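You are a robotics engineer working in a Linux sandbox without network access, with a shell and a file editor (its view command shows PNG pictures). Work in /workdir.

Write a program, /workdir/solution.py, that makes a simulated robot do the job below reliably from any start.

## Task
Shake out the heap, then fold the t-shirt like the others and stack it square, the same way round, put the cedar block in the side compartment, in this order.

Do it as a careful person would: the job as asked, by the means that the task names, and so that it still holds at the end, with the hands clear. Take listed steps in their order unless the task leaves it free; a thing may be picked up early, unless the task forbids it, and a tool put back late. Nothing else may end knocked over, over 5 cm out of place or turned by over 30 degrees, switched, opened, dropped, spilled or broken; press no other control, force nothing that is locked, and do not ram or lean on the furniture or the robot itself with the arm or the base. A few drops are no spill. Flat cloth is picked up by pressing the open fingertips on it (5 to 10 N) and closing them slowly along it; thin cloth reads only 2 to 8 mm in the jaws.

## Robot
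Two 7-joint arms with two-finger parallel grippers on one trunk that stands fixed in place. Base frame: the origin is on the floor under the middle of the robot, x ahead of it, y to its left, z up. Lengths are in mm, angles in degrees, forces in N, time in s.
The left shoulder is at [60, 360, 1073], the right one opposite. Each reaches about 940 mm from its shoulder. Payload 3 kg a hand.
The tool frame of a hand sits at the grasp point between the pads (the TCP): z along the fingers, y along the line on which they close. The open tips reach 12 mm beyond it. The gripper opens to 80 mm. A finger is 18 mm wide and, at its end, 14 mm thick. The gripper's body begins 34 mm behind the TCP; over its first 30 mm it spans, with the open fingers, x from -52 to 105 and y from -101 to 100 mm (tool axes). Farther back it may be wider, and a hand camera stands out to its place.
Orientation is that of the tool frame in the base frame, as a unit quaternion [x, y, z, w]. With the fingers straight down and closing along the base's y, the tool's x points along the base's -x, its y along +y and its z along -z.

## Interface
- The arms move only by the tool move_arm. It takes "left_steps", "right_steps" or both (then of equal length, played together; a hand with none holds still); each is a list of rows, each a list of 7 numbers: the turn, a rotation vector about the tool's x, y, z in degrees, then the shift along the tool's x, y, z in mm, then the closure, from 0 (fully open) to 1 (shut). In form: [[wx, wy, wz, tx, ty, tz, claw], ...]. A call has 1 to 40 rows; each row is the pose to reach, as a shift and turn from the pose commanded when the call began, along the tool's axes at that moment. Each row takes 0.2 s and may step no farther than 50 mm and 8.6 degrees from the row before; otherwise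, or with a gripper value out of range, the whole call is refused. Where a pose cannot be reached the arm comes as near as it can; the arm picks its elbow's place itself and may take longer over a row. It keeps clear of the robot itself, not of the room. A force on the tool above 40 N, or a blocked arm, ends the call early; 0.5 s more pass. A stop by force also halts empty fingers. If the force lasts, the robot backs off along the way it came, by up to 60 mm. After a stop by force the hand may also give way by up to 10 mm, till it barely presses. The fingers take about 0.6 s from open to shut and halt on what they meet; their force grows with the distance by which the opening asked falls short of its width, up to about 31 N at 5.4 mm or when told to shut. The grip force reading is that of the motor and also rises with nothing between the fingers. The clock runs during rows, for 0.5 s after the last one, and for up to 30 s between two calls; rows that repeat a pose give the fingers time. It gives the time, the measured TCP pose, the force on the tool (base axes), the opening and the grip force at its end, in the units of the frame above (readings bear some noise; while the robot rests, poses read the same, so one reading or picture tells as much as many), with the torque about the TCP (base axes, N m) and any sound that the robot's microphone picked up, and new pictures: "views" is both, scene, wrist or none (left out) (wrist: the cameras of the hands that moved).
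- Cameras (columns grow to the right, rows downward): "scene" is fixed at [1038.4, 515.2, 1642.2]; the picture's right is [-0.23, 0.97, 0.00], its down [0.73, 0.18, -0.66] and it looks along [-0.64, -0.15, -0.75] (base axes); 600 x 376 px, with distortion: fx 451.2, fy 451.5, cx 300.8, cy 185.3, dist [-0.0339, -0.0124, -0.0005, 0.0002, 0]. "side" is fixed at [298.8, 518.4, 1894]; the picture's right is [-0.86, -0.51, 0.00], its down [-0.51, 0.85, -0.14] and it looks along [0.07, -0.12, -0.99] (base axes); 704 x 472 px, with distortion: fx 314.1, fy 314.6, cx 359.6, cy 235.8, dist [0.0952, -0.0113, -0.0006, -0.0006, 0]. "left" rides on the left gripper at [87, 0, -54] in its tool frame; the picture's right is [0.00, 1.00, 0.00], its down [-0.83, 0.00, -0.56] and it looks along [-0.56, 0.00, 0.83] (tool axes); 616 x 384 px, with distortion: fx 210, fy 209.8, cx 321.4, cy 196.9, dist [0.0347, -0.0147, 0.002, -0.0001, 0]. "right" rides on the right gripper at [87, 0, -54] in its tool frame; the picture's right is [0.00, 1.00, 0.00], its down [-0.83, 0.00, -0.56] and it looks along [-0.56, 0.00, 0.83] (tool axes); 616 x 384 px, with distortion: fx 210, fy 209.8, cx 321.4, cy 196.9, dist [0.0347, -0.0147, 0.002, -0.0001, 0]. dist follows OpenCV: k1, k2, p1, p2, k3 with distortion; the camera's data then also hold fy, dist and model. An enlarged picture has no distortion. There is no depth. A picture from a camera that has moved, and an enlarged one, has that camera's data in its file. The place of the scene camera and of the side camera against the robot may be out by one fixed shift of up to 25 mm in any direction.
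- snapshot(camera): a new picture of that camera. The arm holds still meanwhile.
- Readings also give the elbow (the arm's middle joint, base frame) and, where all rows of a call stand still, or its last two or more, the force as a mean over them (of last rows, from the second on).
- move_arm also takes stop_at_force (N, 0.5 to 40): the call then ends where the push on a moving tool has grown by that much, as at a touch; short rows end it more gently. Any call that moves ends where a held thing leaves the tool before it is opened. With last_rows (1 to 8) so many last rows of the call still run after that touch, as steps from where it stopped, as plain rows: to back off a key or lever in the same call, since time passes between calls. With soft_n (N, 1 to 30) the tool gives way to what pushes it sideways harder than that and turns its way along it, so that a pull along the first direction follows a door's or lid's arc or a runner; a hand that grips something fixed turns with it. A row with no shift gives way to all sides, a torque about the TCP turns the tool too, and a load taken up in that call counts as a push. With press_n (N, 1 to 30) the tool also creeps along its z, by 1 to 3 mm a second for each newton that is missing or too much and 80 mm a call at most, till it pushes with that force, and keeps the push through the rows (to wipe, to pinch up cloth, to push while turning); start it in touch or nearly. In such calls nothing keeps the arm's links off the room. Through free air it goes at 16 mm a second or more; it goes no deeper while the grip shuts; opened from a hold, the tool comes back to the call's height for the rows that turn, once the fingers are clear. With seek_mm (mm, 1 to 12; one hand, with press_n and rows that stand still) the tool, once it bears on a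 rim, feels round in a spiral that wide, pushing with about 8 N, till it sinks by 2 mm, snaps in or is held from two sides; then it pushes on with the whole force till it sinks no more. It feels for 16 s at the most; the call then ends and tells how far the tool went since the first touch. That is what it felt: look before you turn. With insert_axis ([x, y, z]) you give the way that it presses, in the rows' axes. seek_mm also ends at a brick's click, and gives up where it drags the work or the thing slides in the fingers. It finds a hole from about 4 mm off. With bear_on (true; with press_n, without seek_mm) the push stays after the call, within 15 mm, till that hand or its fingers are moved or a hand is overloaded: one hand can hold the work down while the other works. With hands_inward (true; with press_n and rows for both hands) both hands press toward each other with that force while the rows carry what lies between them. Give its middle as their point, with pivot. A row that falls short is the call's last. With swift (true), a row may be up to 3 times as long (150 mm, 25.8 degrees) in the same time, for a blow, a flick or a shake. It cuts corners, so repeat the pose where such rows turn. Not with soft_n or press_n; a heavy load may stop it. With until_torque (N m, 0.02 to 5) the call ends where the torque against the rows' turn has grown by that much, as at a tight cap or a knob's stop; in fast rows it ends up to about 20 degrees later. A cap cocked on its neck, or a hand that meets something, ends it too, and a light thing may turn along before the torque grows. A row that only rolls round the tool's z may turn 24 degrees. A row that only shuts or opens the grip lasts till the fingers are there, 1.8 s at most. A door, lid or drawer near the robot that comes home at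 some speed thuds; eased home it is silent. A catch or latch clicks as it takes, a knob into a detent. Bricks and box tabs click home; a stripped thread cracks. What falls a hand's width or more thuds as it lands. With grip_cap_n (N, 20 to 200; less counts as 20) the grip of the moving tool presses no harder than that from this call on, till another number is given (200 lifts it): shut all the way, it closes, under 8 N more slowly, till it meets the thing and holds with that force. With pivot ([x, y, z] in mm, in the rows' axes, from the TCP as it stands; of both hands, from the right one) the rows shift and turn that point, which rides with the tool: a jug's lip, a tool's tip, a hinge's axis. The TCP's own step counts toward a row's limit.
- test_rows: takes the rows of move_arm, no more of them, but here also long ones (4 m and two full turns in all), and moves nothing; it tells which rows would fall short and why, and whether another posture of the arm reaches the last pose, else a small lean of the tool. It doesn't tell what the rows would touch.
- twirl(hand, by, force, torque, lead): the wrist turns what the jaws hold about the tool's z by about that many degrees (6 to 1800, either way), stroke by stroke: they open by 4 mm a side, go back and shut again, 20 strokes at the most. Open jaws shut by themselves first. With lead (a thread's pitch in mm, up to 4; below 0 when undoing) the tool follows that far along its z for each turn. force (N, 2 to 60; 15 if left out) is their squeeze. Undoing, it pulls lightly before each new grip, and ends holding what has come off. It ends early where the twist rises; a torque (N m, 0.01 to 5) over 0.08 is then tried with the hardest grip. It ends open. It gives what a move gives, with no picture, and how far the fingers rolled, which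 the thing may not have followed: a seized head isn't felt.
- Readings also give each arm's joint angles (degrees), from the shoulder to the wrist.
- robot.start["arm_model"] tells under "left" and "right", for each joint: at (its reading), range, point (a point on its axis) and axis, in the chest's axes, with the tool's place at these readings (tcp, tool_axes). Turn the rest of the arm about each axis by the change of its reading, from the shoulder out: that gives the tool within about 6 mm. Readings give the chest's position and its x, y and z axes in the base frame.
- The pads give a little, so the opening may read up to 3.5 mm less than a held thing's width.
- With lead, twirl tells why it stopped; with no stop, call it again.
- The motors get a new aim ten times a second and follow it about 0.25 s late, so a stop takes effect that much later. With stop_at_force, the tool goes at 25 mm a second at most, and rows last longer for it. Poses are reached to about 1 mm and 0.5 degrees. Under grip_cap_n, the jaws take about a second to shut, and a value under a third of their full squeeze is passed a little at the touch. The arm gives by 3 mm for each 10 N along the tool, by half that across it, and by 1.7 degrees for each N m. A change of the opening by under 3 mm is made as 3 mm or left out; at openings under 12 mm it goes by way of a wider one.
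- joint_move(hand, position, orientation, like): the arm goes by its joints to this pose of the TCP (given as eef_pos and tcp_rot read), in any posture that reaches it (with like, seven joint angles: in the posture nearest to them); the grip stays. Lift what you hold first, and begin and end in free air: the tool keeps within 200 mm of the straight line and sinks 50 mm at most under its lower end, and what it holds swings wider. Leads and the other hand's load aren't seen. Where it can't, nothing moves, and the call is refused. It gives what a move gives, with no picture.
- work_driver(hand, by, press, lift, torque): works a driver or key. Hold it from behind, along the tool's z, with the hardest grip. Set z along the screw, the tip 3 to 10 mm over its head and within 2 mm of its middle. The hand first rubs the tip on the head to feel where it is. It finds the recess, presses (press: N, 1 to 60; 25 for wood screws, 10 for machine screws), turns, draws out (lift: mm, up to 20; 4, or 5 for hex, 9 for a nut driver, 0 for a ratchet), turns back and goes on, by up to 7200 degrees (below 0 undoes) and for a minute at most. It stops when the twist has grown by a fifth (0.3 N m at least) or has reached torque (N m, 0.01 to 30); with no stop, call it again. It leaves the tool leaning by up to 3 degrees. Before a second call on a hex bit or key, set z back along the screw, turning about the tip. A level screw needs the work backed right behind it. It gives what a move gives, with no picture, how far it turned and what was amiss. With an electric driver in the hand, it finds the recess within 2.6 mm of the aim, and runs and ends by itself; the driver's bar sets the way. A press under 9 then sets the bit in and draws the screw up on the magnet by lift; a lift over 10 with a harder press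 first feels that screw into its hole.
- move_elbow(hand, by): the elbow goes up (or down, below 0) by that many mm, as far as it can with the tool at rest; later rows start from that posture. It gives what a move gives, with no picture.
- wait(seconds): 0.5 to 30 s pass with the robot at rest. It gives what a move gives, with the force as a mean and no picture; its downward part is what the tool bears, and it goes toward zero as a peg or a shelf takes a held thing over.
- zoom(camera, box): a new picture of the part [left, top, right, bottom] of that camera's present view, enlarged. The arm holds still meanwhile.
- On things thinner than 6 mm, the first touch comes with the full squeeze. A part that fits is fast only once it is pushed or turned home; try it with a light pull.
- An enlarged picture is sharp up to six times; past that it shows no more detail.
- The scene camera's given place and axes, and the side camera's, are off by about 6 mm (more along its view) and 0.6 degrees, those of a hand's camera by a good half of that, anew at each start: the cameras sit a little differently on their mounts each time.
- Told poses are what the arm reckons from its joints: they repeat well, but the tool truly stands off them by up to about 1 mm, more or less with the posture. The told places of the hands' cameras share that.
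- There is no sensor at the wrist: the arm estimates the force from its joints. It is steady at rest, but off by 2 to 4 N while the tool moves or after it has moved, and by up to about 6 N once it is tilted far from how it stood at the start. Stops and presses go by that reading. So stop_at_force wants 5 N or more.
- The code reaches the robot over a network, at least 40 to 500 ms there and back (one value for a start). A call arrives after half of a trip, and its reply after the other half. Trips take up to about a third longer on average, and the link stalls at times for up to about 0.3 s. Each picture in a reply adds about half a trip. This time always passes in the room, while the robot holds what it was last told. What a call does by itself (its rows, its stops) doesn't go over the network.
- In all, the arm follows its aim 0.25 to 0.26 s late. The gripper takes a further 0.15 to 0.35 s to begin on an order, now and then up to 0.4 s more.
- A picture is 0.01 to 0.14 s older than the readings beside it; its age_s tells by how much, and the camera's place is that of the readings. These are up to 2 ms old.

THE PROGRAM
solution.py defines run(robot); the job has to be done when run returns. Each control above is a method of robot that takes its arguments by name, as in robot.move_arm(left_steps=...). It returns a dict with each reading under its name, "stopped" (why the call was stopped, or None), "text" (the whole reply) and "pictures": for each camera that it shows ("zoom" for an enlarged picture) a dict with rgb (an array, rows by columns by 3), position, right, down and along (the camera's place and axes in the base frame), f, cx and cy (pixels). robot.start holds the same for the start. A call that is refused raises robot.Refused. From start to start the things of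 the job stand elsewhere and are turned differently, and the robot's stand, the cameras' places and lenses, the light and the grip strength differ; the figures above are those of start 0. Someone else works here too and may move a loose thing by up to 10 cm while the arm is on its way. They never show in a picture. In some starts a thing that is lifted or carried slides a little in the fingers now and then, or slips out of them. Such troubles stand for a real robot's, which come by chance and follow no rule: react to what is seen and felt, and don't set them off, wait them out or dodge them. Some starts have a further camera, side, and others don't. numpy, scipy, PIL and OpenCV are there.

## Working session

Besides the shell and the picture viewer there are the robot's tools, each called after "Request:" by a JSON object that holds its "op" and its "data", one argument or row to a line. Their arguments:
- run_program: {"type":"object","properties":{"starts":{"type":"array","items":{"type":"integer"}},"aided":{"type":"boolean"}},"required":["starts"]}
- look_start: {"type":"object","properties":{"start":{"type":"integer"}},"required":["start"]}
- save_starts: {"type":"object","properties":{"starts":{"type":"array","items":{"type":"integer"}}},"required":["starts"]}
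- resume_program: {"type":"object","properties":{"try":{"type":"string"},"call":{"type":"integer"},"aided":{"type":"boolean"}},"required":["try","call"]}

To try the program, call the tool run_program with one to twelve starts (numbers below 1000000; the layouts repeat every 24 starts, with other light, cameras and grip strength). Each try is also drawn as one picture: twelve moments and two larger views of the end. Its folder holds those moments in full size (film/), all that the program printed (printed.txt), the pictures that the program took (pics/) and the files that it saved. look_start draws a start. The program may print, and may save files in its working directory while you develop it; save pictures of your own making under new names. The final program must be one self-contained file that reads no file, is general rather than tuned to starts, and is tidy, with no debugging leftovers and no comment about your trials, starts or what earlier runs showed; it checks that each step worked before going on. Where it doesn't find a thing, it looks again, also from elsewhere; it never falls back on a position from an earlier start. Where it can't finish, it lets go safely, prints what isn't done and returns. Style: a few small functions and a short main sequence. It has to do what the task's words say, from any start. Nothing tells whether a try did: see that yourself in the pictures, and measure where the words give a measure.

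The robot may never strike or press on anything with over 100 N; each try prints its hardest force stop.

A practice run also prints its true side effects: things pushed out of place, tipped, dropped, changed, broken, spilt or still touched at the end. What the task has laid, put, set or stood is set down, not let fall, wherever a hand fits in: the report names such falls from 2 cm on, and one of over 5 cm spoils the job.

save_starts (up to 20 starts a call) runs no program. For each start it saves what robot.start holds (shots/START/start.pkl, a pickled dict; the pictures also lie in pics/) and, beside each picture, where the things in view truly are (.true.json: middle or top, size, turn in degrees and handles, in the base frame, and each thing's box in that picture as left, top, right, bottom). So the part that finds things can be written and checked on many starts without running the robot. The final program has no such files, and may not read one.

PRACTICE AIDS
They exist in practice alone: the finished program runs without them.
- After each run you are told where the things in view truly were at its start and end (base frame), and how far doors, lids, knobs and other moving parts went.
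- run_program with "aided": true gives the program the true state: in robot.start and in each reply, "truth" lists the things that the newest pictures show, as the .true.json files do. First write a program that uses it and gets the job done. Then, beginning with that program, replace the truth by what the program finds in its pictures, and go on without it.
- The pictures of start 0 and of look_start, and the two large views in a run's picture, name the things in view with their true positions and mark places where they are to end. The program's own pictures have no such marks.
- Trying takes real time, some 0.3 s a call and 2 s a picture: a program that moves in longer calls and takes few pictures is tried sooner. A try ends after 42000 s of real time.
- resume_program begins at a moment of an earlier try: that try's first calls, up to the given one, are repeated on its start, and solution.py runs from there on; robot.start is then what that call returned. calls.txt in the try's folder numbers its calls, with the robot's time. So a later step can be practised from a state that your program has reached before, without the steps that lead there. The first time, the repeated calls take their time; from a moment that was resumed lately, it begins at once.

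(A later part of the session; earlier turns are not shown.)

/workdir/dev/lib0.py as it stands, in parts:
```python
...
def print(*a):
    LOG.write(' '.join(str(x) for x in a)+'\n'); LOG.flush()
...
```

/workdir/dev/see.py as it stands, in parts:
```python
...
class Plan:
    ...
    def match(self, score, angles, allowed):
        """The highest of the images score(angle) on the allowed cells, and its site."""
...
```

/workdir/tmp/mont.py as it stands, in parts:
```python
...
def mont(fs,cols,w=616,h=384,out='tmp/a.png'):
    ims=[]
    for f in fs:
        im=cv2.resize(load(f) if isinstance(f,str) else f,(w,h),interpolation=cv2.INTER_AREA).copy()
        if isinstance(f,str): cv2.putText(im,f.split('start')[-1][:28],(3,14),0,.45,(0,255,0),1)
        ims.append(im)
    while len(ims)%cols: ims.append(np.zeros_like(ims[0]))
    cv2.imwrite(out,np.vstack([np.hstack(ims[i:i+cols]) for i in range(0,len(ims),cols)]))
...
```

```bash
cd /workdir && for n in 96 97 101 111 118; do grep ' t=' runs/014_start$n/log.txt | tail -1 | cut -c1-40; done; sed -e 's/j\[[^]]*\]//g' -e 's/  */ /g' runs/014_start101/log.txt | cut -c1-170 | head -150; cat tmp/mont.py; ls runs/014_start101/pics | head -80 | tr '\n' ' '
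```

```text
  #184 t=428.0 (11313) 5 L[ 545  585 119
  #103 t=236.7 (5407) 1 R[712  54 920] F
  #142 t=339.9 (6688) 3 L[ 696  656 1168
  #176 t=445.2 (11217) 8 R[638 -89 795] 
  #156 t=363.2 (6823) 3 L[ 734  495 1161
 #1 snapshot left [[675, -374, 781], [702, -435, 781], [719, -474, 785], [636, -302, 781]] [ 678 -497 781] 0.24 853.0
 #2 snapshot right [[675, -374, 781], [702, -435, 781], [719, -474, 785], [636, -302, 781]] [ 678 -497 781] 0.24 853.0
 #3 t=2.8 (15) 3 L[ 677 398 1182] F[-1 1 -1] o80.1 R[ 677 -399 1182] F[ 0 -1 1] o80.1 
 #4 snapshot left [[675, -374, 781], [702, -435, 781], [719, -474, 785], [636, -302, 781]] [ 678 -497 781] 0.24 853.0
 #5 snapshot right [[675, -374, 781], [702, -435, 781], [719, -474, 785], [636, -302, 781]] [ 678 -497 781] 0.24 853.0
 #6 t=6.7 (35) 6 L[ 677 398 1183] F[2 1 1] o80.1 R[ 652 -52 1193] F[0 0 0] o80.1 
 #7 snapshot left [[675, -374, 781], [702, -435, 781], [719, -474, 785], [636, -302, 781]] [ 678 -497 781] 0.24 853.0
 #8 snapshot right [[675, -374, 781], [702, -435, 781], [719, -474, 785], [636, -302, 781]] [ 678 -497 781] 0.24 853.0
 #9 t=10.3 (57) 4 L[ 697 656 1167] F[-3 0 1] o80.1 R[ 676 -398 1183] F[ 0 -1 2] o80.1 
 #10 snapshot left [[675, -374, 781], [702, -435, 781], [719, -474, 785], [636, -302, 781]] [ 678 -497 781] 0.24 853.0
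 #11 snapshot right [[675, -374, 781], [702, -435, 781], [719, -474, 785], [636, -302, 781]] [ 678 -497 781] 0.24 853.0
 #12 zoom left [[675, -374, 781], [702, -435, 781], [719, -474, 785], [636, -302, 781]] [ 678 -497 781] 0.24 853.0
tray 0.116 [781.2 635.2 281. ]
blocks (0.53, ([614. , -50.5, 170. ])) (0.43, ([617.5, -50.5, 0. ])) (0.14, ([960.5, 604. , 100. ])) (0.52, ([617.5, -47. , 0. ])) (0.12, ([964., 576., 100.])) (0.46, ([6
bench [781.2 635.2 281. ] [766.3 661.3 372.9] [ 700.7 -380.6] [614. -50.5 170. ]
 #13 t=22.9 (127) 1 R[ 673 -379 1249] F[ 0 -1 2] o80.1 
 #14 zoom right [[675, -374, 781], [702, -435, 781], [719, -474, 785], [636, -302, 781]] [ 678 -497 781] 0.24 853.0
 #15 t=25.2 (141) 4 R[ 698 -381 923] F[-1 1 2] o80.1 
 #16 t=26.5 (165) 2 R[ 697 -380 860] F[-1 -1 1] o80.1 
 #17 t=28.9 (369) 1 R[ 697 -380 822] F[ 0 -2 2] o79.9 
 #18 t=32.1 (821) 1 R[ 697 -381 822] F[-1 -1 2] o10.5 
site [ 698.3 -270.9 -97.2] [256 219 168 61 76 70 666]
 #19 move_arm None [[718, -335, 1114], [698, -382, 1211], [741, -405, 1257], [646, -348, 1230]] [ 697 -444 1232] 0.14 1371.0
 #19 t=35.6 (1110) 12 R[ 698 -379 1350] F[ 0 -2 -1] o10.4 
 #20 move_arm None [[715, -341, 1111], [696, -383, 1212], [742, -407, 1257], [643, -348, 1229]] [ 696 -447 1234] 0.14 1371.0
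 #20 t=39.0 (1389) 8 R[ 698 -378 1350] F[0 0 1] o10.4 
 #21 move_arm None [[691, -229, 841], [684, -275, 944], [738, -290, 984], [634, -252, 964]] [ 697 -337 964] 0.14 1101.0
 #21 t=42.1 (1554) 10 R[ 698 -272 1082] F[0 0 0] o10.2 
 #22 move_arm None [[676, -337, 791], [665, -477, 782], [707, -511, 781], [592, -475, 781]] [ 665 -545 782] 0.26 838.0
 #22 t=45.6 (1689) 12 R[ 663 -573 815] F[0 2 8] o10.4 
 #23 t=48.1 (1799) 1 R[ 663 -575 816] F[ 0 -1 2] o24.3 
 #24 t=50.3 (1863) 4 R[ 663 -572 937] F[0 0 0] o80.1 
 #25 t=51.8 (1868) 3 R[ 723 -382 1052] F[-1 -1 2] o80.1 
 #26 zoom right [[674, -337, 790], [665, -479, 782], [710, -514, 781], [591, -479, 781]] [ 670 -555 783] 0.28 866.0
tip right [ 680.5 -336. ] [ 680.7 -350.6]
 #27 t=54.0 (1875) 2 R[ 680 -350 914] F[0 0 0] o40.0 
 #28 t=55.8 (1886) 4 R[ 681 -350 804] F[-1 -1 2] o40.0 
 #29 t=59.5 (1987) 8 R[ 681 -351 796] F[ 0 -1 5] o3.1 
site [631.8 285.1 -52.8] [ 38 41 197 34 36 333 116 185]
 #30 move_arm None [[678, -352, 1334], [756, -377, 1077], [787, -359, 851], [622, -346, 992]] [ 633 -369 906] 0.12 1346.0
 #30 t=63.2 (2084) 13 R[ 683 -352 1348] F[0 0 0] o3.1 
 #31 move_arm None [[678, -352, 1334], [757, -375, 1076], [757, -350, 846], [631, -349, 991]] [ 645 -365 904] 0.11 1346.0
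 #31 t=66.5 (2157) 8 R[ 683 -351 1348] F[-1 0 -1] o3.1 
 #32 move_arm None [[635, 289, 1265], [718, 285, 1027], [699, 293, 788], [591, 250, 936]] [613 231 851] 0.12 1289.0
 #32 t=71.2 (2318) 18 R[ 631 286 1280] F[0 1 0] o2.9 
 #33 move_arm None [[827, 27, 976], [831, 157, 782], [715, 338, 797], [688, 161, 791]] [640 198 790] 0.29 992.0
 #33 t=74.9 (2451) 13 R[827 30 991] F[-1 1 0] o2.7 
 #34 t=77.3 (2530) 5 L[ 712 235 1049] F[0 1 1] o80.1 
 #35 zoom left [[827, 26, 975], [831, 157, 782], [715, 338, 797], [688, 161, 791]] [640 198 790] 0.29 992.0
tip left [724. 349.3] [725.8 334.2]
 #36 t=80.1 (2603) 2 L[726 334 913] F[-1 1 0] o40.0 
 #37 t=82.5 (2664) 4 L[725 335 806] F[-1 0 -1] o40.0 
 #38 t=90.4 (2832) 8 L[727 335 798] F[-2 -3 6] o2.4 
site [620.2 211.8 -13.6] [ 90 140 319 85 112 185 84]
site [ 809. 167.5 -180. ] [165 111 349 63 107 87 177]
 #39 move_arm None [[838, 9, 1195], [847, 220, 1072], [724, 354, 1192], [818, 70, 859]] [774 295 948] 0.21 1215.0
 #39 t=94.5 (2923) 10 L[ 721 354 1205] F[ 0 2 -1] o2.4 R[ 833 11 1210] F[ 0 0 -1] o2.7 
 #40 move_arm None [[670, 13, 1196], [790, 186, 1070], [763, 362, 1198], [688, 84, 855]] [775 292 951] 0.22 1211.0
 #40 t=97.5 (2978) 9 L[ 760 363 1211] F[-1 0 -1] o2.4 R[ 675 15 1210] F[1 0 1] o2.7 
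 #41 t=102.0 (3056) 2 L[ 779 441 1210] F[-2 -2 0] o2.4 R[ 656 -64 1210] F[0 3 1] o2.9 
taut 375 519
 #42 t=103.0 (3076) 1 L[ 777 436 1210] F[ 1 -2 0] o2.4 R[ 658 -60 1210] F[1 1 0] o2.9 
 #43 move_arm None [[652, -63, 1196], [752, 186, 1137], [781, 436, 1196], [695, 72, 892]] [768 300 980] 0.2 1210.0
 #43 t=105.9 (3133) 8 L[ 777 437 1209] F[ 0 0 -1] o2.4 R[ 657 -60 1210] F[0 0 0] o2.9 
 #44 move_arm None [[748, -86, 890], [856, 162, 837], [879, 414, 893], [603, 93, 781]] [735 311 782] 0.49 907.0
 #44 t=110.3 (3237) 15 L[874 414 906] F[-1 -3 0] o2.4 R[754 -84 904] F[1 0 1] o2.9 
 #45 t=112.0 (3302) 1 L[874 414 906] F[-1 -2 0] o24.5 
 #46 t=114.2 (3392) 4 L[ 875 414 1030] F[-1 0 0] o79.7 
 #47 t=115.8 (3442) 3 L[ 730 214 1056] F[-1 0 -1] o79.7 
 #48 zoom left [[748, -86, 891], [865, 113, 782], [829, 304, 825], [592, 89, 781]] [739 294 782] 0.49 902.0
tip left [653.8 223.3] [663.3 216.4]
 #49 t=118.6 (3523) 2 L[662 214 913] F[ 1 -1 0] o39.8 
 #50 t=120.3 (3553) 4 L[664 216 805] F[ 0 -1 0] o39.8 
 #51 t=124.2 (3649) 8 L[664 215 795] F[ 0 -1 6] o2.2 
site [913.9 169. 172.1] [ 35 21 255 34 44 211 71 135 20]
 #52 move_arm None [[752, -87, 1242], [780, -97, 976], [744, 220, 908], [627, 193, 1118]] [ 659 254 1145] 0.23 1257.0
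 #52 t=128.1 (3752) 11 L[ 665 217 1254] F[ 0 -1 0] o2.2 R[ 754 -86 1257] F[ 0 -1 0] o2.7 
 #53 move_arm None [[718, 40, 1242], [729, 14, 975], [787, 347, 889], [718, 346, 1121]] [ 758 388 1145] 0.21 1257.0
 #53 t=130.5 (3800) 5 L[ 763 349 1257] F[ 1 -1 0] o2.0 R[ 719 37 1257] F[0 1 0] o2.7 
 #54 t=134.1 (3868) 2 L[ 769 397 1256] F[ 0 -4 0] o2.2 R[ 710 -11 1257] F[0 5 0] o3.1 stopped in row 2 (left hand): the force on the tool changed by as much as was asked;
taut 331 412
 #55 t=135.2 (3885) 1 L[ 768 394 1258] F[ 1 -4 0] o2.2 R[ 713 -9 1258] F[-1 4 0] o3.1 
 #56 move_arm None [[711, -6, 1241], [743, 18, 978], [780, 335, 894], [725, 318, 1156]] [ 759 412 1141] 0.15 1256.0
 #56 t=138.1 (3943) 8 L[ 768 393 1257] F[-1 -4 -1] o2.0 R[ 713 -9 1256] F[-1 3 1] o3.1 
 #57 move_arm None [[537, 18, 789], [813, 13, 794], [936, 327, 789], [615, 320, 781]] [692 427 782] 0.85 801.0
 #57 t=143.8 (4069) 23 L[596 418 803] F[ 0 -4 1] o2.0 R[543 18 804] F[1 4 1] o3.1 
 #58 t=145.9 (4119) 1 L[596 418 802] F[0 1 0] o24.1 
 #59 t=148.1 (4170) 4 L[596 420 926] F[ 0 0 -1] o80.1 
 #60 t=150.1 (4228) 5 L[ 681 207 1216] F[ 0 -1 -1] o80.1 
 #61 zoom left [[537, 17, 787], [824, 2, 793], [923, 334, 790], [605, 281, 781]] [668 399 782] 0.84 803.0
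 #62 zoom left [[537, 17, 787], [824, 2, 793], [923, 334, 790], [605, 281, 781]] [668 399 782] 0.84 803.0
flat 0.88 [690.7 200.8 88. ] 0.036 [675. 398.7 100. ] wanted 82.09393690927982
 #63 t=153.3 (4304) 1 R[543 16 802] F[0 0 1] o23.8 
 #64 t=155.5 (4335) 4 R[542 16 927] F[ 0 -1 2] o79.7 
site [ 633.1 21.6 14.8 642.9 374.1 -118.6] [ -6 23 15 82 148 205 12 61 206 12 32 171 196 32 113 0 142 70 20 149 79]
 #65 t=159.5 (4346) 6 R[ 676 -398 1182] F[ 0 -1 2] o79.7 
 #66 t=160.6 (4349) 1 L[ 682 206 1215] F[ 0 0 -2] o80.1 
 #67 zoom left [[534, 12, 783], [823, 2, 793], [923, 334, 790], [605, 281, 781]] [668 399 782] 0.85 803.0
 #68 t=164.5 (4358) joint_move L[589 378 914] F[ 0 1 -2] o80.1 
 #69 t=166.1 (4361) 1 L[588 378 914] F[-1 -1 0] o40.0 
 #70 t=168.6 (4367) joint_move R[575 4 914] F[0 0 2] o79.7 
 #71 t=170.2 (4370) 1 R[576 3 914] F[0 0 0] o39.8 
 #72 t=171.8 (4381) 4 L[588 378 804] F[ 0 -2 0] o40.0 R[575 4 804] F[-1 -1 1] o39.8 
 #73 t=175.7 (4462) 8 L[590 378 795] F[-1 0 7] o3.1 R[575 4 796] F[-1 -1 5] o0.0 
 #74 t=177.2 (4494) 3 R[575 4 817] F[-1 0 1] o40.0 
 #75 t=178.3 (4517) 1 R[576 3 805] F[-1 0 0] o40.0 
 #76 t=181.2 (4592) 8 R[576 4 796] F[-1 0 9] o3.7 
 #77 move_arm None [[566, -4, 1173], [576, 3, 971], [643, 330, 888], [561, 326, 1075]] [ 591 395 1132] 0.18 1220.0
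 #77 t=184.1 (4669) 10 L[ 590 371 1218] F[ 2 0 -2] o3.1 R[ 576 12 1215] F[0 0 0] o3.7 
 #78 move_arm None [[451, -17, 1178], [467, -29, 975], [803, 10, 891], [769, 79, 1065]] [ 848 68 1141] 0.19 1224.0
 #78 t=188.2 (4761) 15 L[ 817 70 1220] F[ 0 -2 0] o3.1 R[ 469 -21 1219] F[ 0 -1 0] o3.7 
 #79 t=190.2 (4807) 1 L[ 837 76 1221] F[-4 -1 0] o3.1 R[ 448 -28 1220] F[1 0 1] o3.7 
taut 374 402
 #80 t=191.2 (4834) 1 L[ 834 75 1219] F[ 0 -1 -1] o3.1 R[ 452 -27 1220] F[ 0 -2 0] o3.7 
 #81 move_arm None [[440, -13, 1175], [468, -26, 974], [796, 33, 893], [756, 82, 1080]] [ 856 78 1141] 0.15 1225.0
 #81 t=194.0 (4916) 8 L[ 834 74 1220] F[-2 -4 -1] o3.1 R[ 452 -27 1220] F[-1 0 2] o3.7 
 #82 move_arm None [[427, 51, 750], [559, 18, 696], [764, 131, 781], [767, 28, 785]] [848 96 787] 0.39 814.0
 #82 t=200.1 (5129) 24 L[812 159 801] F[ 0 -1 1] o3.1 R[430 57 799] F[1 0 1] o3.7 
 #83 t=201.7 (5175) 1 L[812 158 801] F[0 0 1] o24.0 R[430 57 800] F[0 0 2] o23.6 
 #84 t=204.2 (5241) 4 L[812 158 924] F[-3 -1 0] o79.7 R[430 57 925] F[0 0 1] o79.7 
 #85 t=208.6 (5271) joint_move L[ 697 656 1167] F[ 0 -1 0] o79.7 
 #86 t=210.4 (5276) 4 R[ 613 7 1152] F[-1 -1 1] o79.7 
 #87 zoom right [[544, 47, 662], [567, 14, 696], [764, 131, 781], [765, 28, 785]] [847 91 789] 0.35 813.0
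 #88 zoom right [[544, 47, 662], [567, 14, 696], [764, 131, 781], [765, 28, 785]] [847 91 789] 0.35 813.0
strip [685.7 61.8 15.3] 372 156 collar 0.034 [175.5 -12.1] 20.0 [[-71, -77, -76, -73, -69, -67], [74, 76, 71, 72, 75, 51]]
 #89 t=213.7 (5290) 5 R[ 675 -400 1184] F[ 1 -2 2] o79.7 
 #90 t=215.0 (5295) 1 L[ 708 608 1174] F[ 0 -1 0] o79.7 
 #91 zoom left [[544, 47, 662], [567, 14, 696], [764, 131, 781], [765, 28, 785]] [847 91 789] 0.35 813.0
tray 0.115 [781.2 635.2 281. ]
 #92 t=217.8 (5306) 4 L[808 494 912] F[0 0 0] o39.8 
 #93 t=219.2 (5311) 2 L[809 491 824] F[ 1 -1 0] o39.8 
 #94 t=221.0 (5317) 1 L[809 492 801] F[ 1 -1 0] o39.8 
 #95 t=223.5 (5330) 1 L[808 492 801] F[-1 -1 -2] o8.2 
 #96 move_arm None [[544, 47, 662], [567, 14, 696], [764, 131, 781], [765, 28, 785]] [847 91 789] 0.35 813.0
 #96 t=227.2 (5355) 14 L[573 245 801] F[3 1 1] o8.3 
 #97 t=228.8 (5365) 1 L[573 246 800] F[ 0 -1 -3] o24.3 
 #98 t=230.5 (5371) 4 L[573 246 925] F[ 1 1 -2] o80.1 
 #99 t=232.5 (5378) 4 L[ 681 374 1151] F[-1 2 0] o80.1 
 #100 zoom left [[544, 47, 662], [567, 14, 696], [764, 131, 781], [765, 28, 785]] [847 91 789] 0.35 813.0
tray 0.134 [ 644.9 378.1 -118.6]
 #101 t=236.0 (5394) joint_move L[639 111 916] F[ 0 0 -2] o80.1 
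 #102 t=237.6 (5400) 1 L[639 112 914] F[-2 1 -1] o40.0 
 #104 t=242.6 (5416) 8 R[671 -5 916] F[0 0 1] o39.8 
 #105 t=245.1 (5494) 4 L[639 111 805] F[ 1 -1 0] o40.0 R[670 -5 805] F[0 0 1] o39.8 
 #106 t=254.0 (5854) 8 L[640 110 797] F[-3 1 8] o7.3 R[671 -4 797] F[ 0 -2 6] o2.4 
 #107 move_arm None [[644, 126, 853], [660, -55, 842], [679, 26, 859], [675, 94, 909]] [695 74 876] 0.14 1081.0
 #107 t=257.5 (5946) 11 L[ 654 115 1080] F[-1 0 -1] o3.4 R[ 684 0 1082] F[0 0 1] o2.4 
 #108 move_arm None [[758, 430, 849], [651, 307, 842], [717, 314, 846], [760, 382, 903]] [762 362 868] 0.16 1084.0
 #108 t=263.6 (6059) 22 L[ 763 402 1076] F[-1 -1 -1] o3.4 R[ 708 297 1074] F[0 0 0] o2.4 
 #109 move_arm None [[747, 429, 834], [621, 314, 824], [714, 313, 834], [713, 423, 847]] [734 374 835] 0.28 878.0
import sys,cv2,numpy as np,pickle,glob
def load(f):
    if f.endswith('.pkl'): im=list(pickle.load(open(f,'rb'))['pictures'].values())[0]['rgb'][:,:,::-1]
    else: im=cv2.imread(f)
    return im
def mont(fs,cols,w=616,h=384,out='tmp/a.png'):
    ims=[]
    for f in fs:
        im=cv2.resize(load(f) if isinstance(f,str) else f,(w,h),interpolation=cv2.INTER_AREA).copy()
        if isinstance(f,str): cv2.putText(im,f.split('start')[-1][:28],(3,14),0,.45,(0,255,0),1)
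        ims.append(im)
    while len(ims)%cols: ims.append(np.zeros_like(ims[0]))
    cv2.imwrite(out,np.vstack([np.hstack(ims[i:i+cols]) for i in range(0,len(ims),cols)]))
if __name__=='__main__':
    mont(sys.argv[3:],int(sys.argv[1]),int(sys.argv[2]),int(int(sys.argv[2])*384/616))
000_left.json 000_left.png 000_right.json 000_right.png 000_scene.json 000_scene.png 000_side.json 000_side.png 001_left.json 001_left.png 002_right.json 002_right.png 004_left.json 004_left.png 005_right.json 005_right.png 008_left.json 008_left.png 009_right.json 009_right.png 011_left.json 011_left.png 012_right.json 012_right.png 013_zoom.json 013_zoom.png 017_zoom.json 017_zoom.png 023_scene.json 023_scene.png 024_scene.json 024_scene.png 025_scene.json 025_scene.png 026_scene.json 026_scene.png 031_zoom.json 031_zoom.png 036_scene.json 036_scene.png 037_scene.json 037_scene.png 038_scene.json 038_scene.png 039_scene.json 039_scene.png 041_zoom.json 041_zoom.png 047_scene.json 047_scene.png 048_scene.json 048_scene.png 052_scene.json 052_scene.png 053_scene.json 053_scene.png 057_zoom.json 057_zoom.png 063_scene.json 063_scene.png 064_scene.json 064_scene.png 067_scene.json 067_scene.png 068_scene.json 068_scene.png 072_zoom.json 072_zoom.png 073_zoom.json 073_zoom.png 080_zoom.json 080_zoom.png 092_scene.json 092_scene.png 093_scene.json 093_scene.png 096_scene.json 096_scene.png 097_scene.json 097_scene.png 
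```

```bash
cd /workdir && cat > tmp/zs.py <<'E'
# zooms preceding given note keywords, for a run
import sys,re,glob; sys.path.insert(0,'tmp')
from mont import mont
run,key,back,cols,w=sys.argv[1],sys.argv[2],int(sys.argv[3]),int(sys.argv[4]),int(sys.argv[5]); fs=[]
for d in sorted(glob.glob(f'runs/{run}_start*')):
    if len(sys.argv)>6 and d.split('start')[1] not in sys.argv[6:]: continue
    z=[]
    for l in open(d+'/log.txt'):
        m=re.match(r'  #(\d+) (zoom|snapshot)',l)
        if m: z.append(int(m[1]))
        if l.startswith(key): fs+=glob.glob(f'{d}/{z[-back]:03d}_*.pkl')
mont(fs,cols,w,int(w*384/616)); print(len(fs))
E
python tmp/zs.py 014 flat 2 4 480
```

```text
16
```

View /workdir/tmp/a.png

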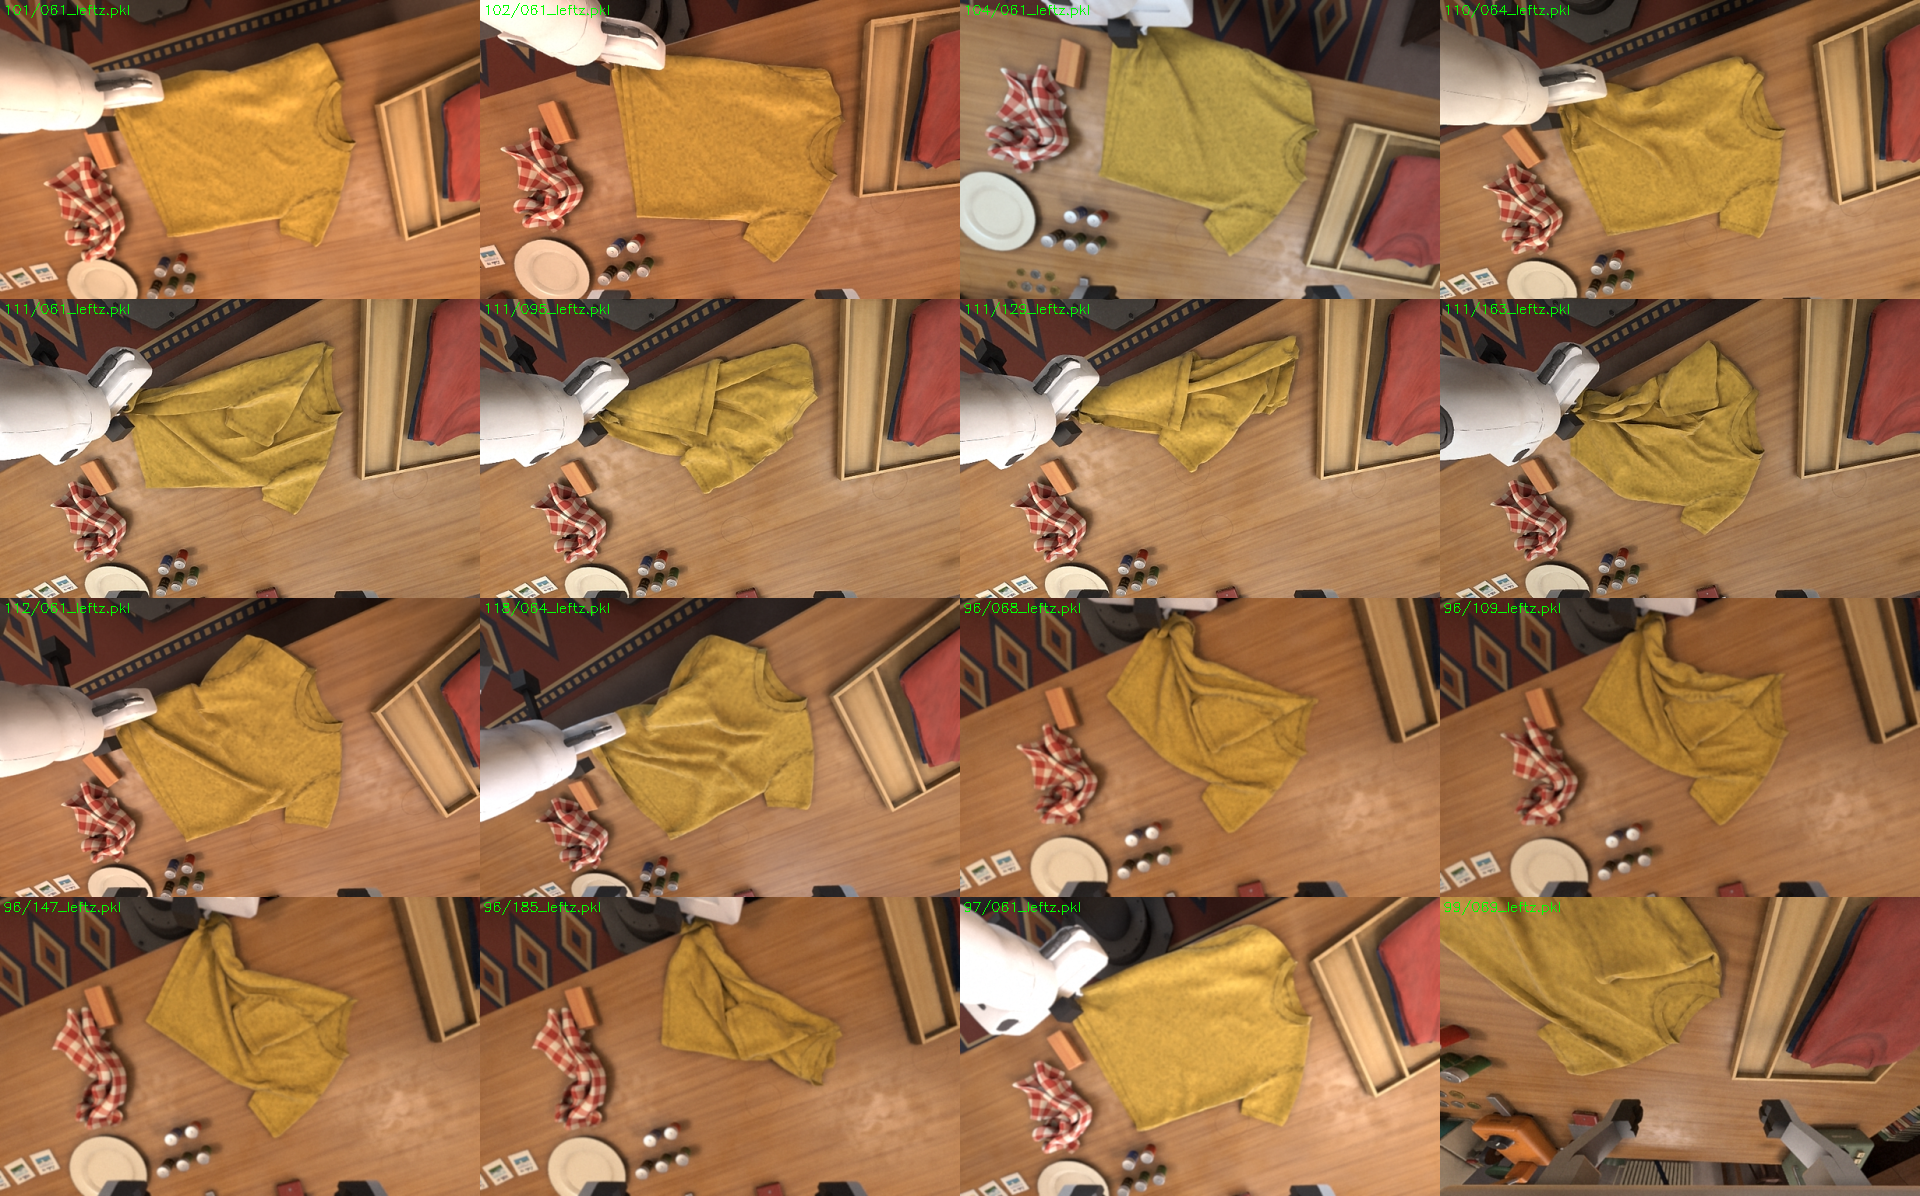

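```bash
cd /workdir && python tmp/zs.py 014 strip 2 3 616 && cp tmp/a.png tmp/b.png && python tmp/zs.py 014 stack 2 3 616 && python -c "
import cv2,numpy as np
cv2.imwrite('tmp/a.png',np.vstack([cv2.imread('tmp/b.png'),cv2.imread('tmp/a.png')]))"
```

```text
6
3
```

View /workdir/tmp/a.png

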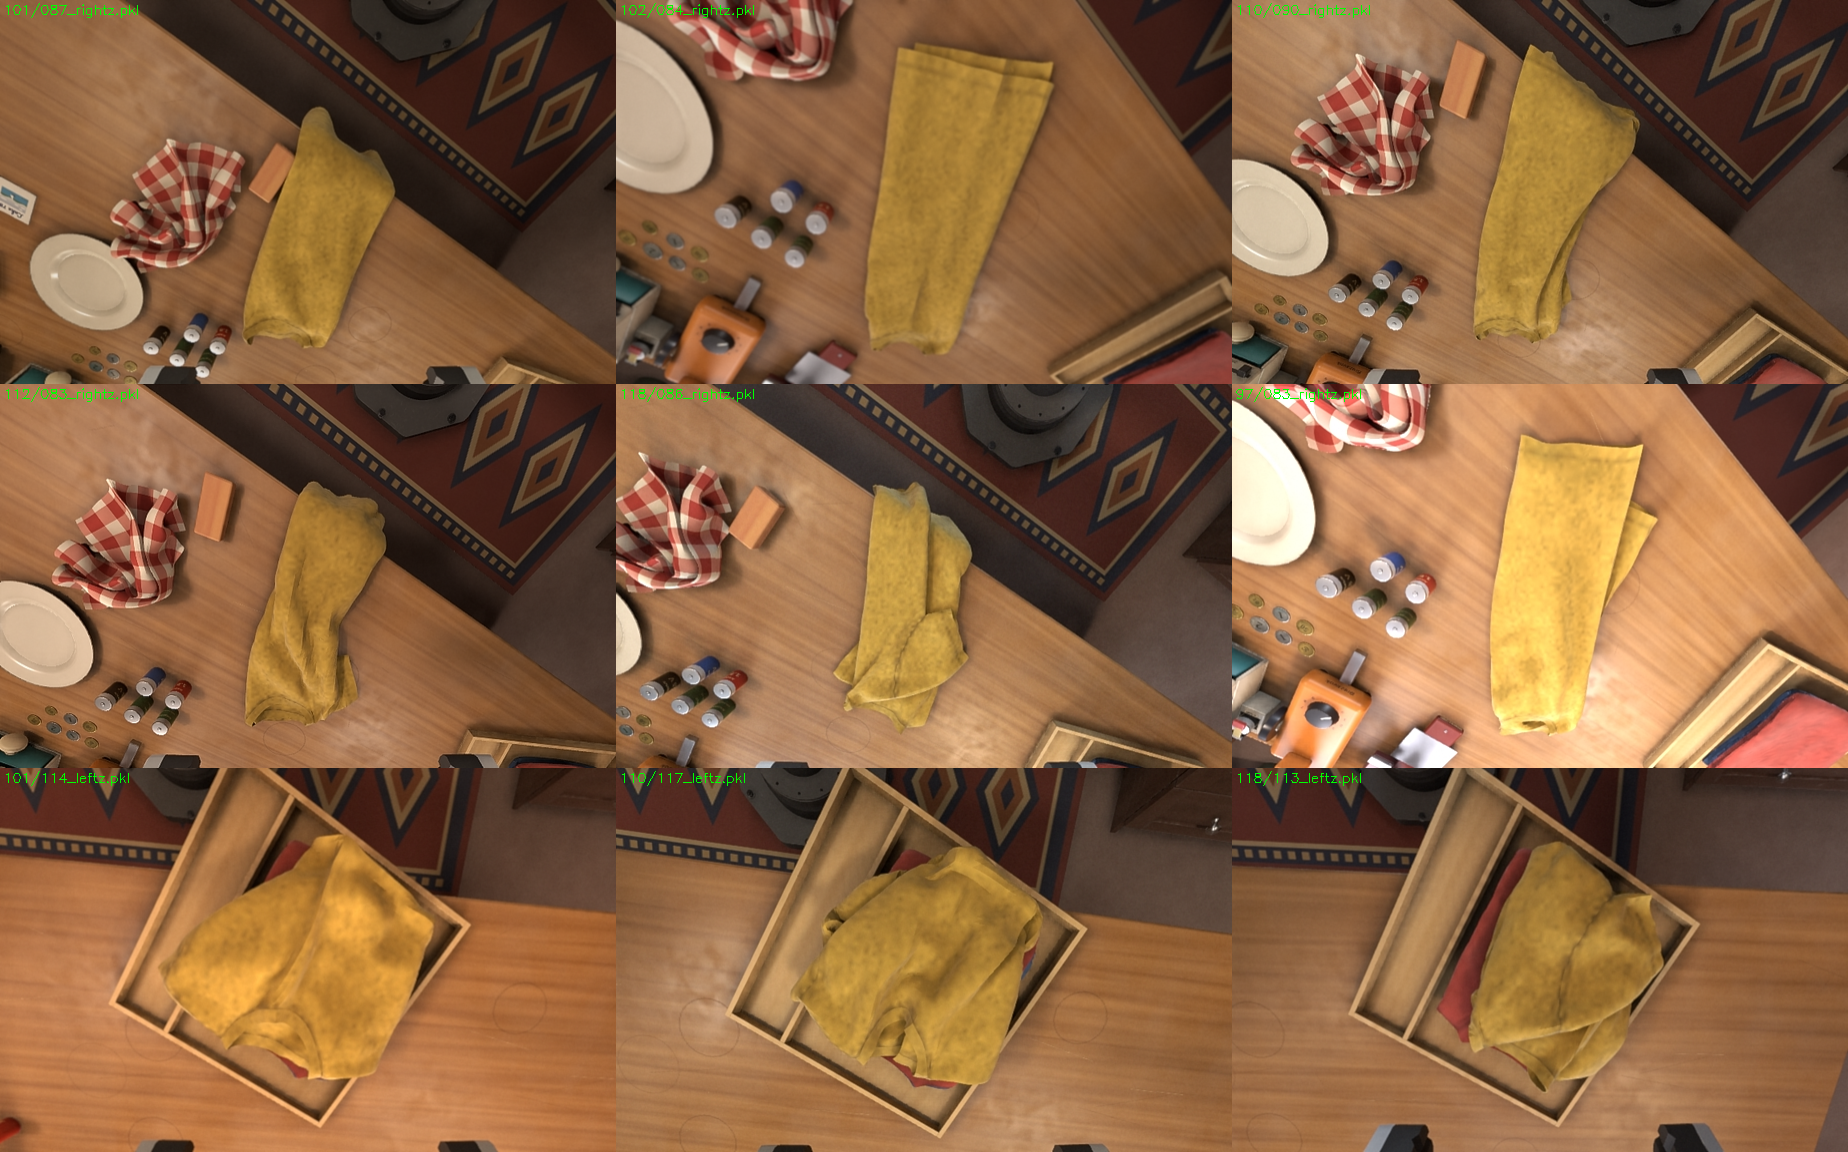

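```bash
cd /workdir && ls runs/014_start101/pics/*scene.png | tail -12 | tr '\n' ' '; cat > tmp/crop.py <<'E'
# crops of scene pictures round the yellow cloth
import sys,cv2,numpy as np,glob
sys.path.insert(0,'tmp')
def crop(f,w=380):
    im=cv2.imread(f); b,g,r=np.moveaxis(im.astype(float)+6,-1,0); m=(np.log(g*g/(r*b))>.3)&(r>=g)&(r>60)
    m=cv2.morphologyEx(np.uint8(m),cv2.MORPH_OPEN,np.ones((5,5))); n,l,st,c=cv2.connectedComponentsWithStats(m)
    if n<2: x,y,s=300,188,180
    else: i=1+np.argmax(st[1:,4]); x,y=st[i,0]+st[i,2]/2,st[i,1]+st[i,3]/2; s=max(st[i,2],st[i,3])/2+30
    M=np.array([[w/2/s,0,w/2-x*w/2/s],[0,w/2/s,w/2-y*w/2/s]]); o=cv2.warpAffine(im,M,(w,w),flags=cv2.INTER_CUBIC)
    cv2.putText(o,f.split('start')[-1].replace('/pics','')[:-4],(3,14),0,.5,(0,255,0),1); return o
if __name__=='__main__':
    cols,w=int(sys.argv[1]),int(sys.argv[2]); ims=[crop(f,w) for f in sys.argv[3:]]
    while len(ims)%cols: ims.append(ims[0]*0)
    cv2.imwrite('tmp/a.png',np.vstack([np.hstack(ims[i:i+cols]) for i in range(0,len(ims),cols)]))
E
python tmp/crop.py 6 320 $(ls runs/014_start101/pics/*scene.png | tail -11 | head -10 | grep -v 086) $(ls runs/014_start110/pics/*scene.png | tail -11 | head -8); for r in runs/0*; do echo -n "$(basename $r) "; done
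```

```text
runs/014_start101/pics/067_scene.png runs/014_start101/pics/068_scene.png runs/014_start101/pics/092_scene.png runs/014_start101/pics/093_scene.png runs/014_start101/pics/096_scene.png runs/014_start101/pics/097_scene.png runs/014_start101/pics/113_scene.png runs/014_start101/pics/125_scene.png runs/014_start101/pics/126_scene.png runs/014_start101/pics/127_scene.png runs/014_start101/pics/141_scene.png runs/014_start101/pics/156_scene.png 004_start1 005_start1 006_start1 006_start14 006_start19 006_start6 007_start1 007_start19 007_start25 007_start30 007_start43 007_start49 007_start54 007_start6 007_start67 007_start73 007_start78 007_start91 008_start49 009_start49 010_start49 011_start49 012_start101 012_start102 012_start104 012_start107 012_start110 012_start111 012_start112 012_start118 012_start96 012_start97 012_start98 012_start99 013_start1 014_start101 014_start102 014_start104 014_start107 014_start110 014_start111 014_start112 014_start118 014_start96 014_start97 014_start98 014_start99 
```

View /workdir/tmp/a.png

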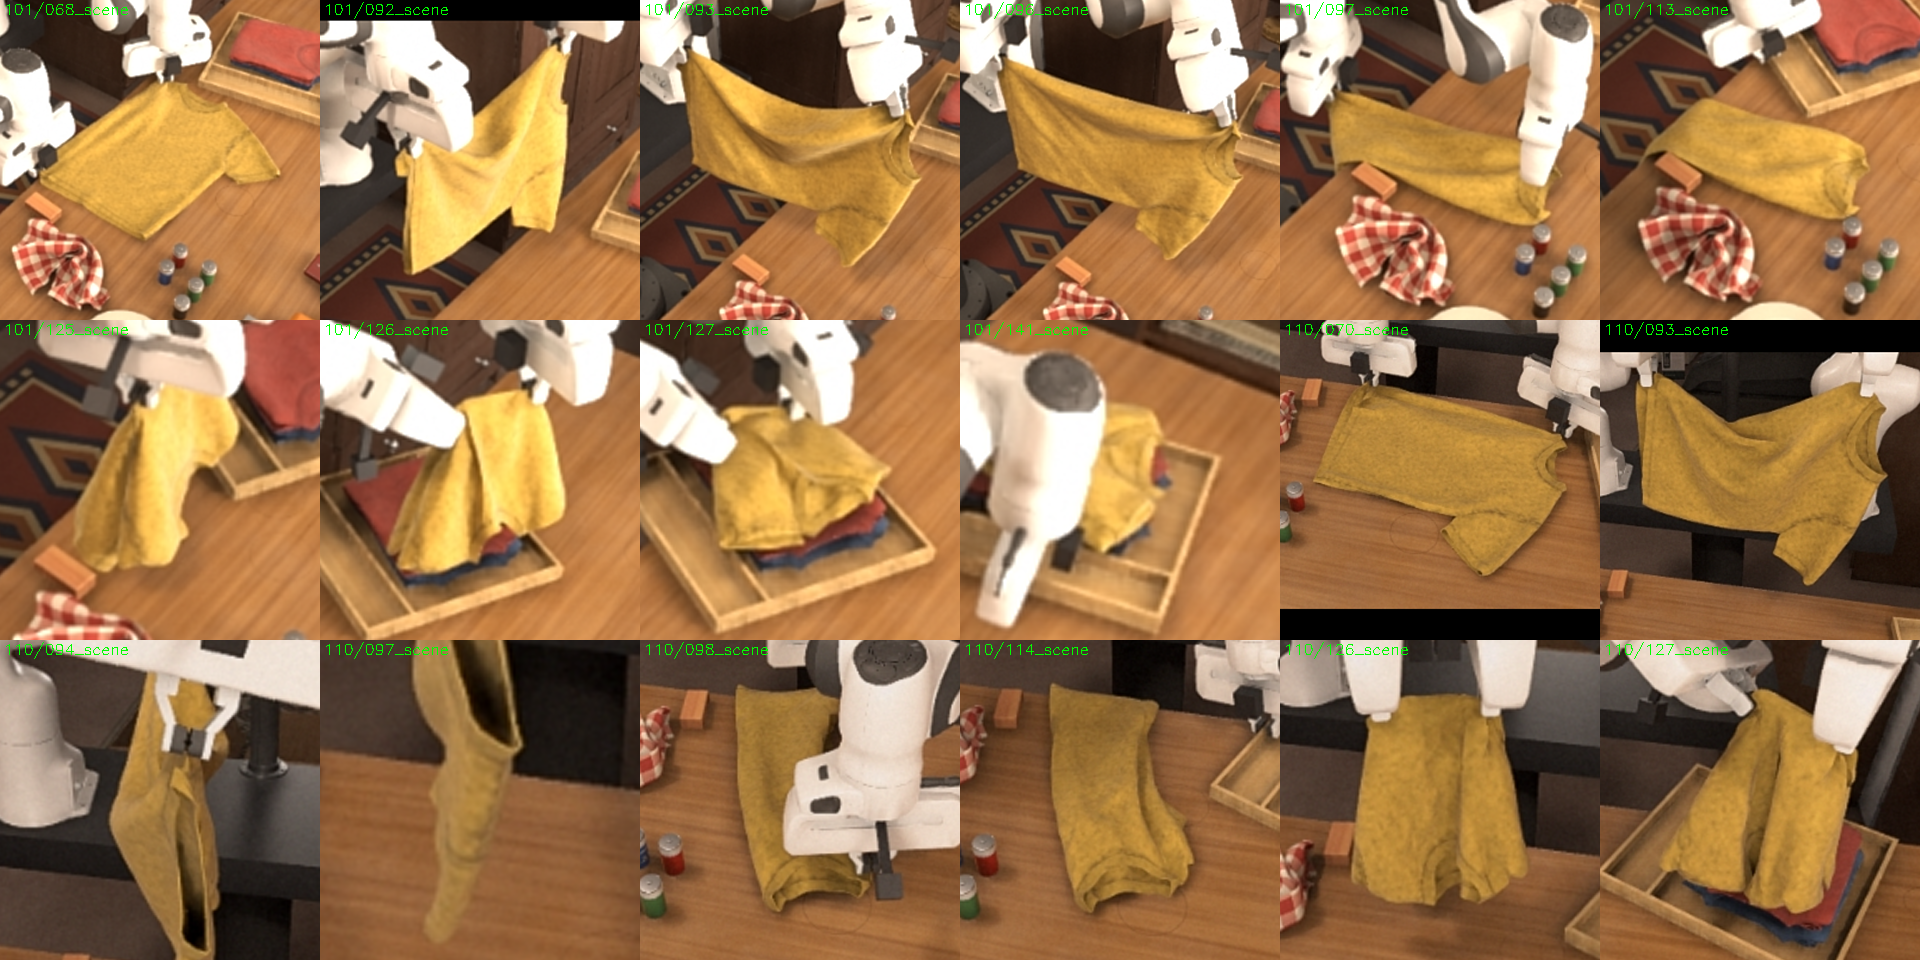

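```bash
cd /workdir && for r in 008_start49 009_start49 010_start49 011_start49 013_start1; do echo $r; ls runs/$r/pics/*.png | xargs -n1 basename | tr '\n' ' '; echo; done; python tmp/crop.py 8 240 $(ls runs/008_start49/pics/*.png | grep -v 000_ | tail -8) $(ls runs/009_start49/pics/*.png | grep -v 000_| tail -8) $(ls runs/010_start49/pics/*.png | grep -v 000_| tail -8) $(ls runs/011_start49/pics/*.png | grep -v 000_| tail -8) $(ls runs/013_start1/pics/*.png | grep -v 000_| tail -8)
```

```text
008_start49
041_left.png 042_zoom.png 044_left.png 045_zoom.png 052_scene.png 054_scene.png 057_left.png 058_zoom.png 064_scene.png 069_left.png 070_zoom.png 076_scene.png 078_scene.png 080_scene.png 083_left.png 084_zoom.png 085_scene.png 086_side.png 
009_start49
038_left.png 039_right.png 044_zoom.png 051_scene.png 056_zoom.png 
010_start49
058_left.png 059_right.png 060_zoom.png 068_scene.png 074_zoom.png 075_scene.png 
011_start49
076_left.png 077_right.png 078_zoom.png 083_left.png 085_scene.png 086_side.png 088_scene.png 090_scene.png 093_zoom.png 094_scene.png 
013_start1
000_left.png 000_right.png 000_scene.png 000_side.png 002_zoom.png 003_scene.png 
```

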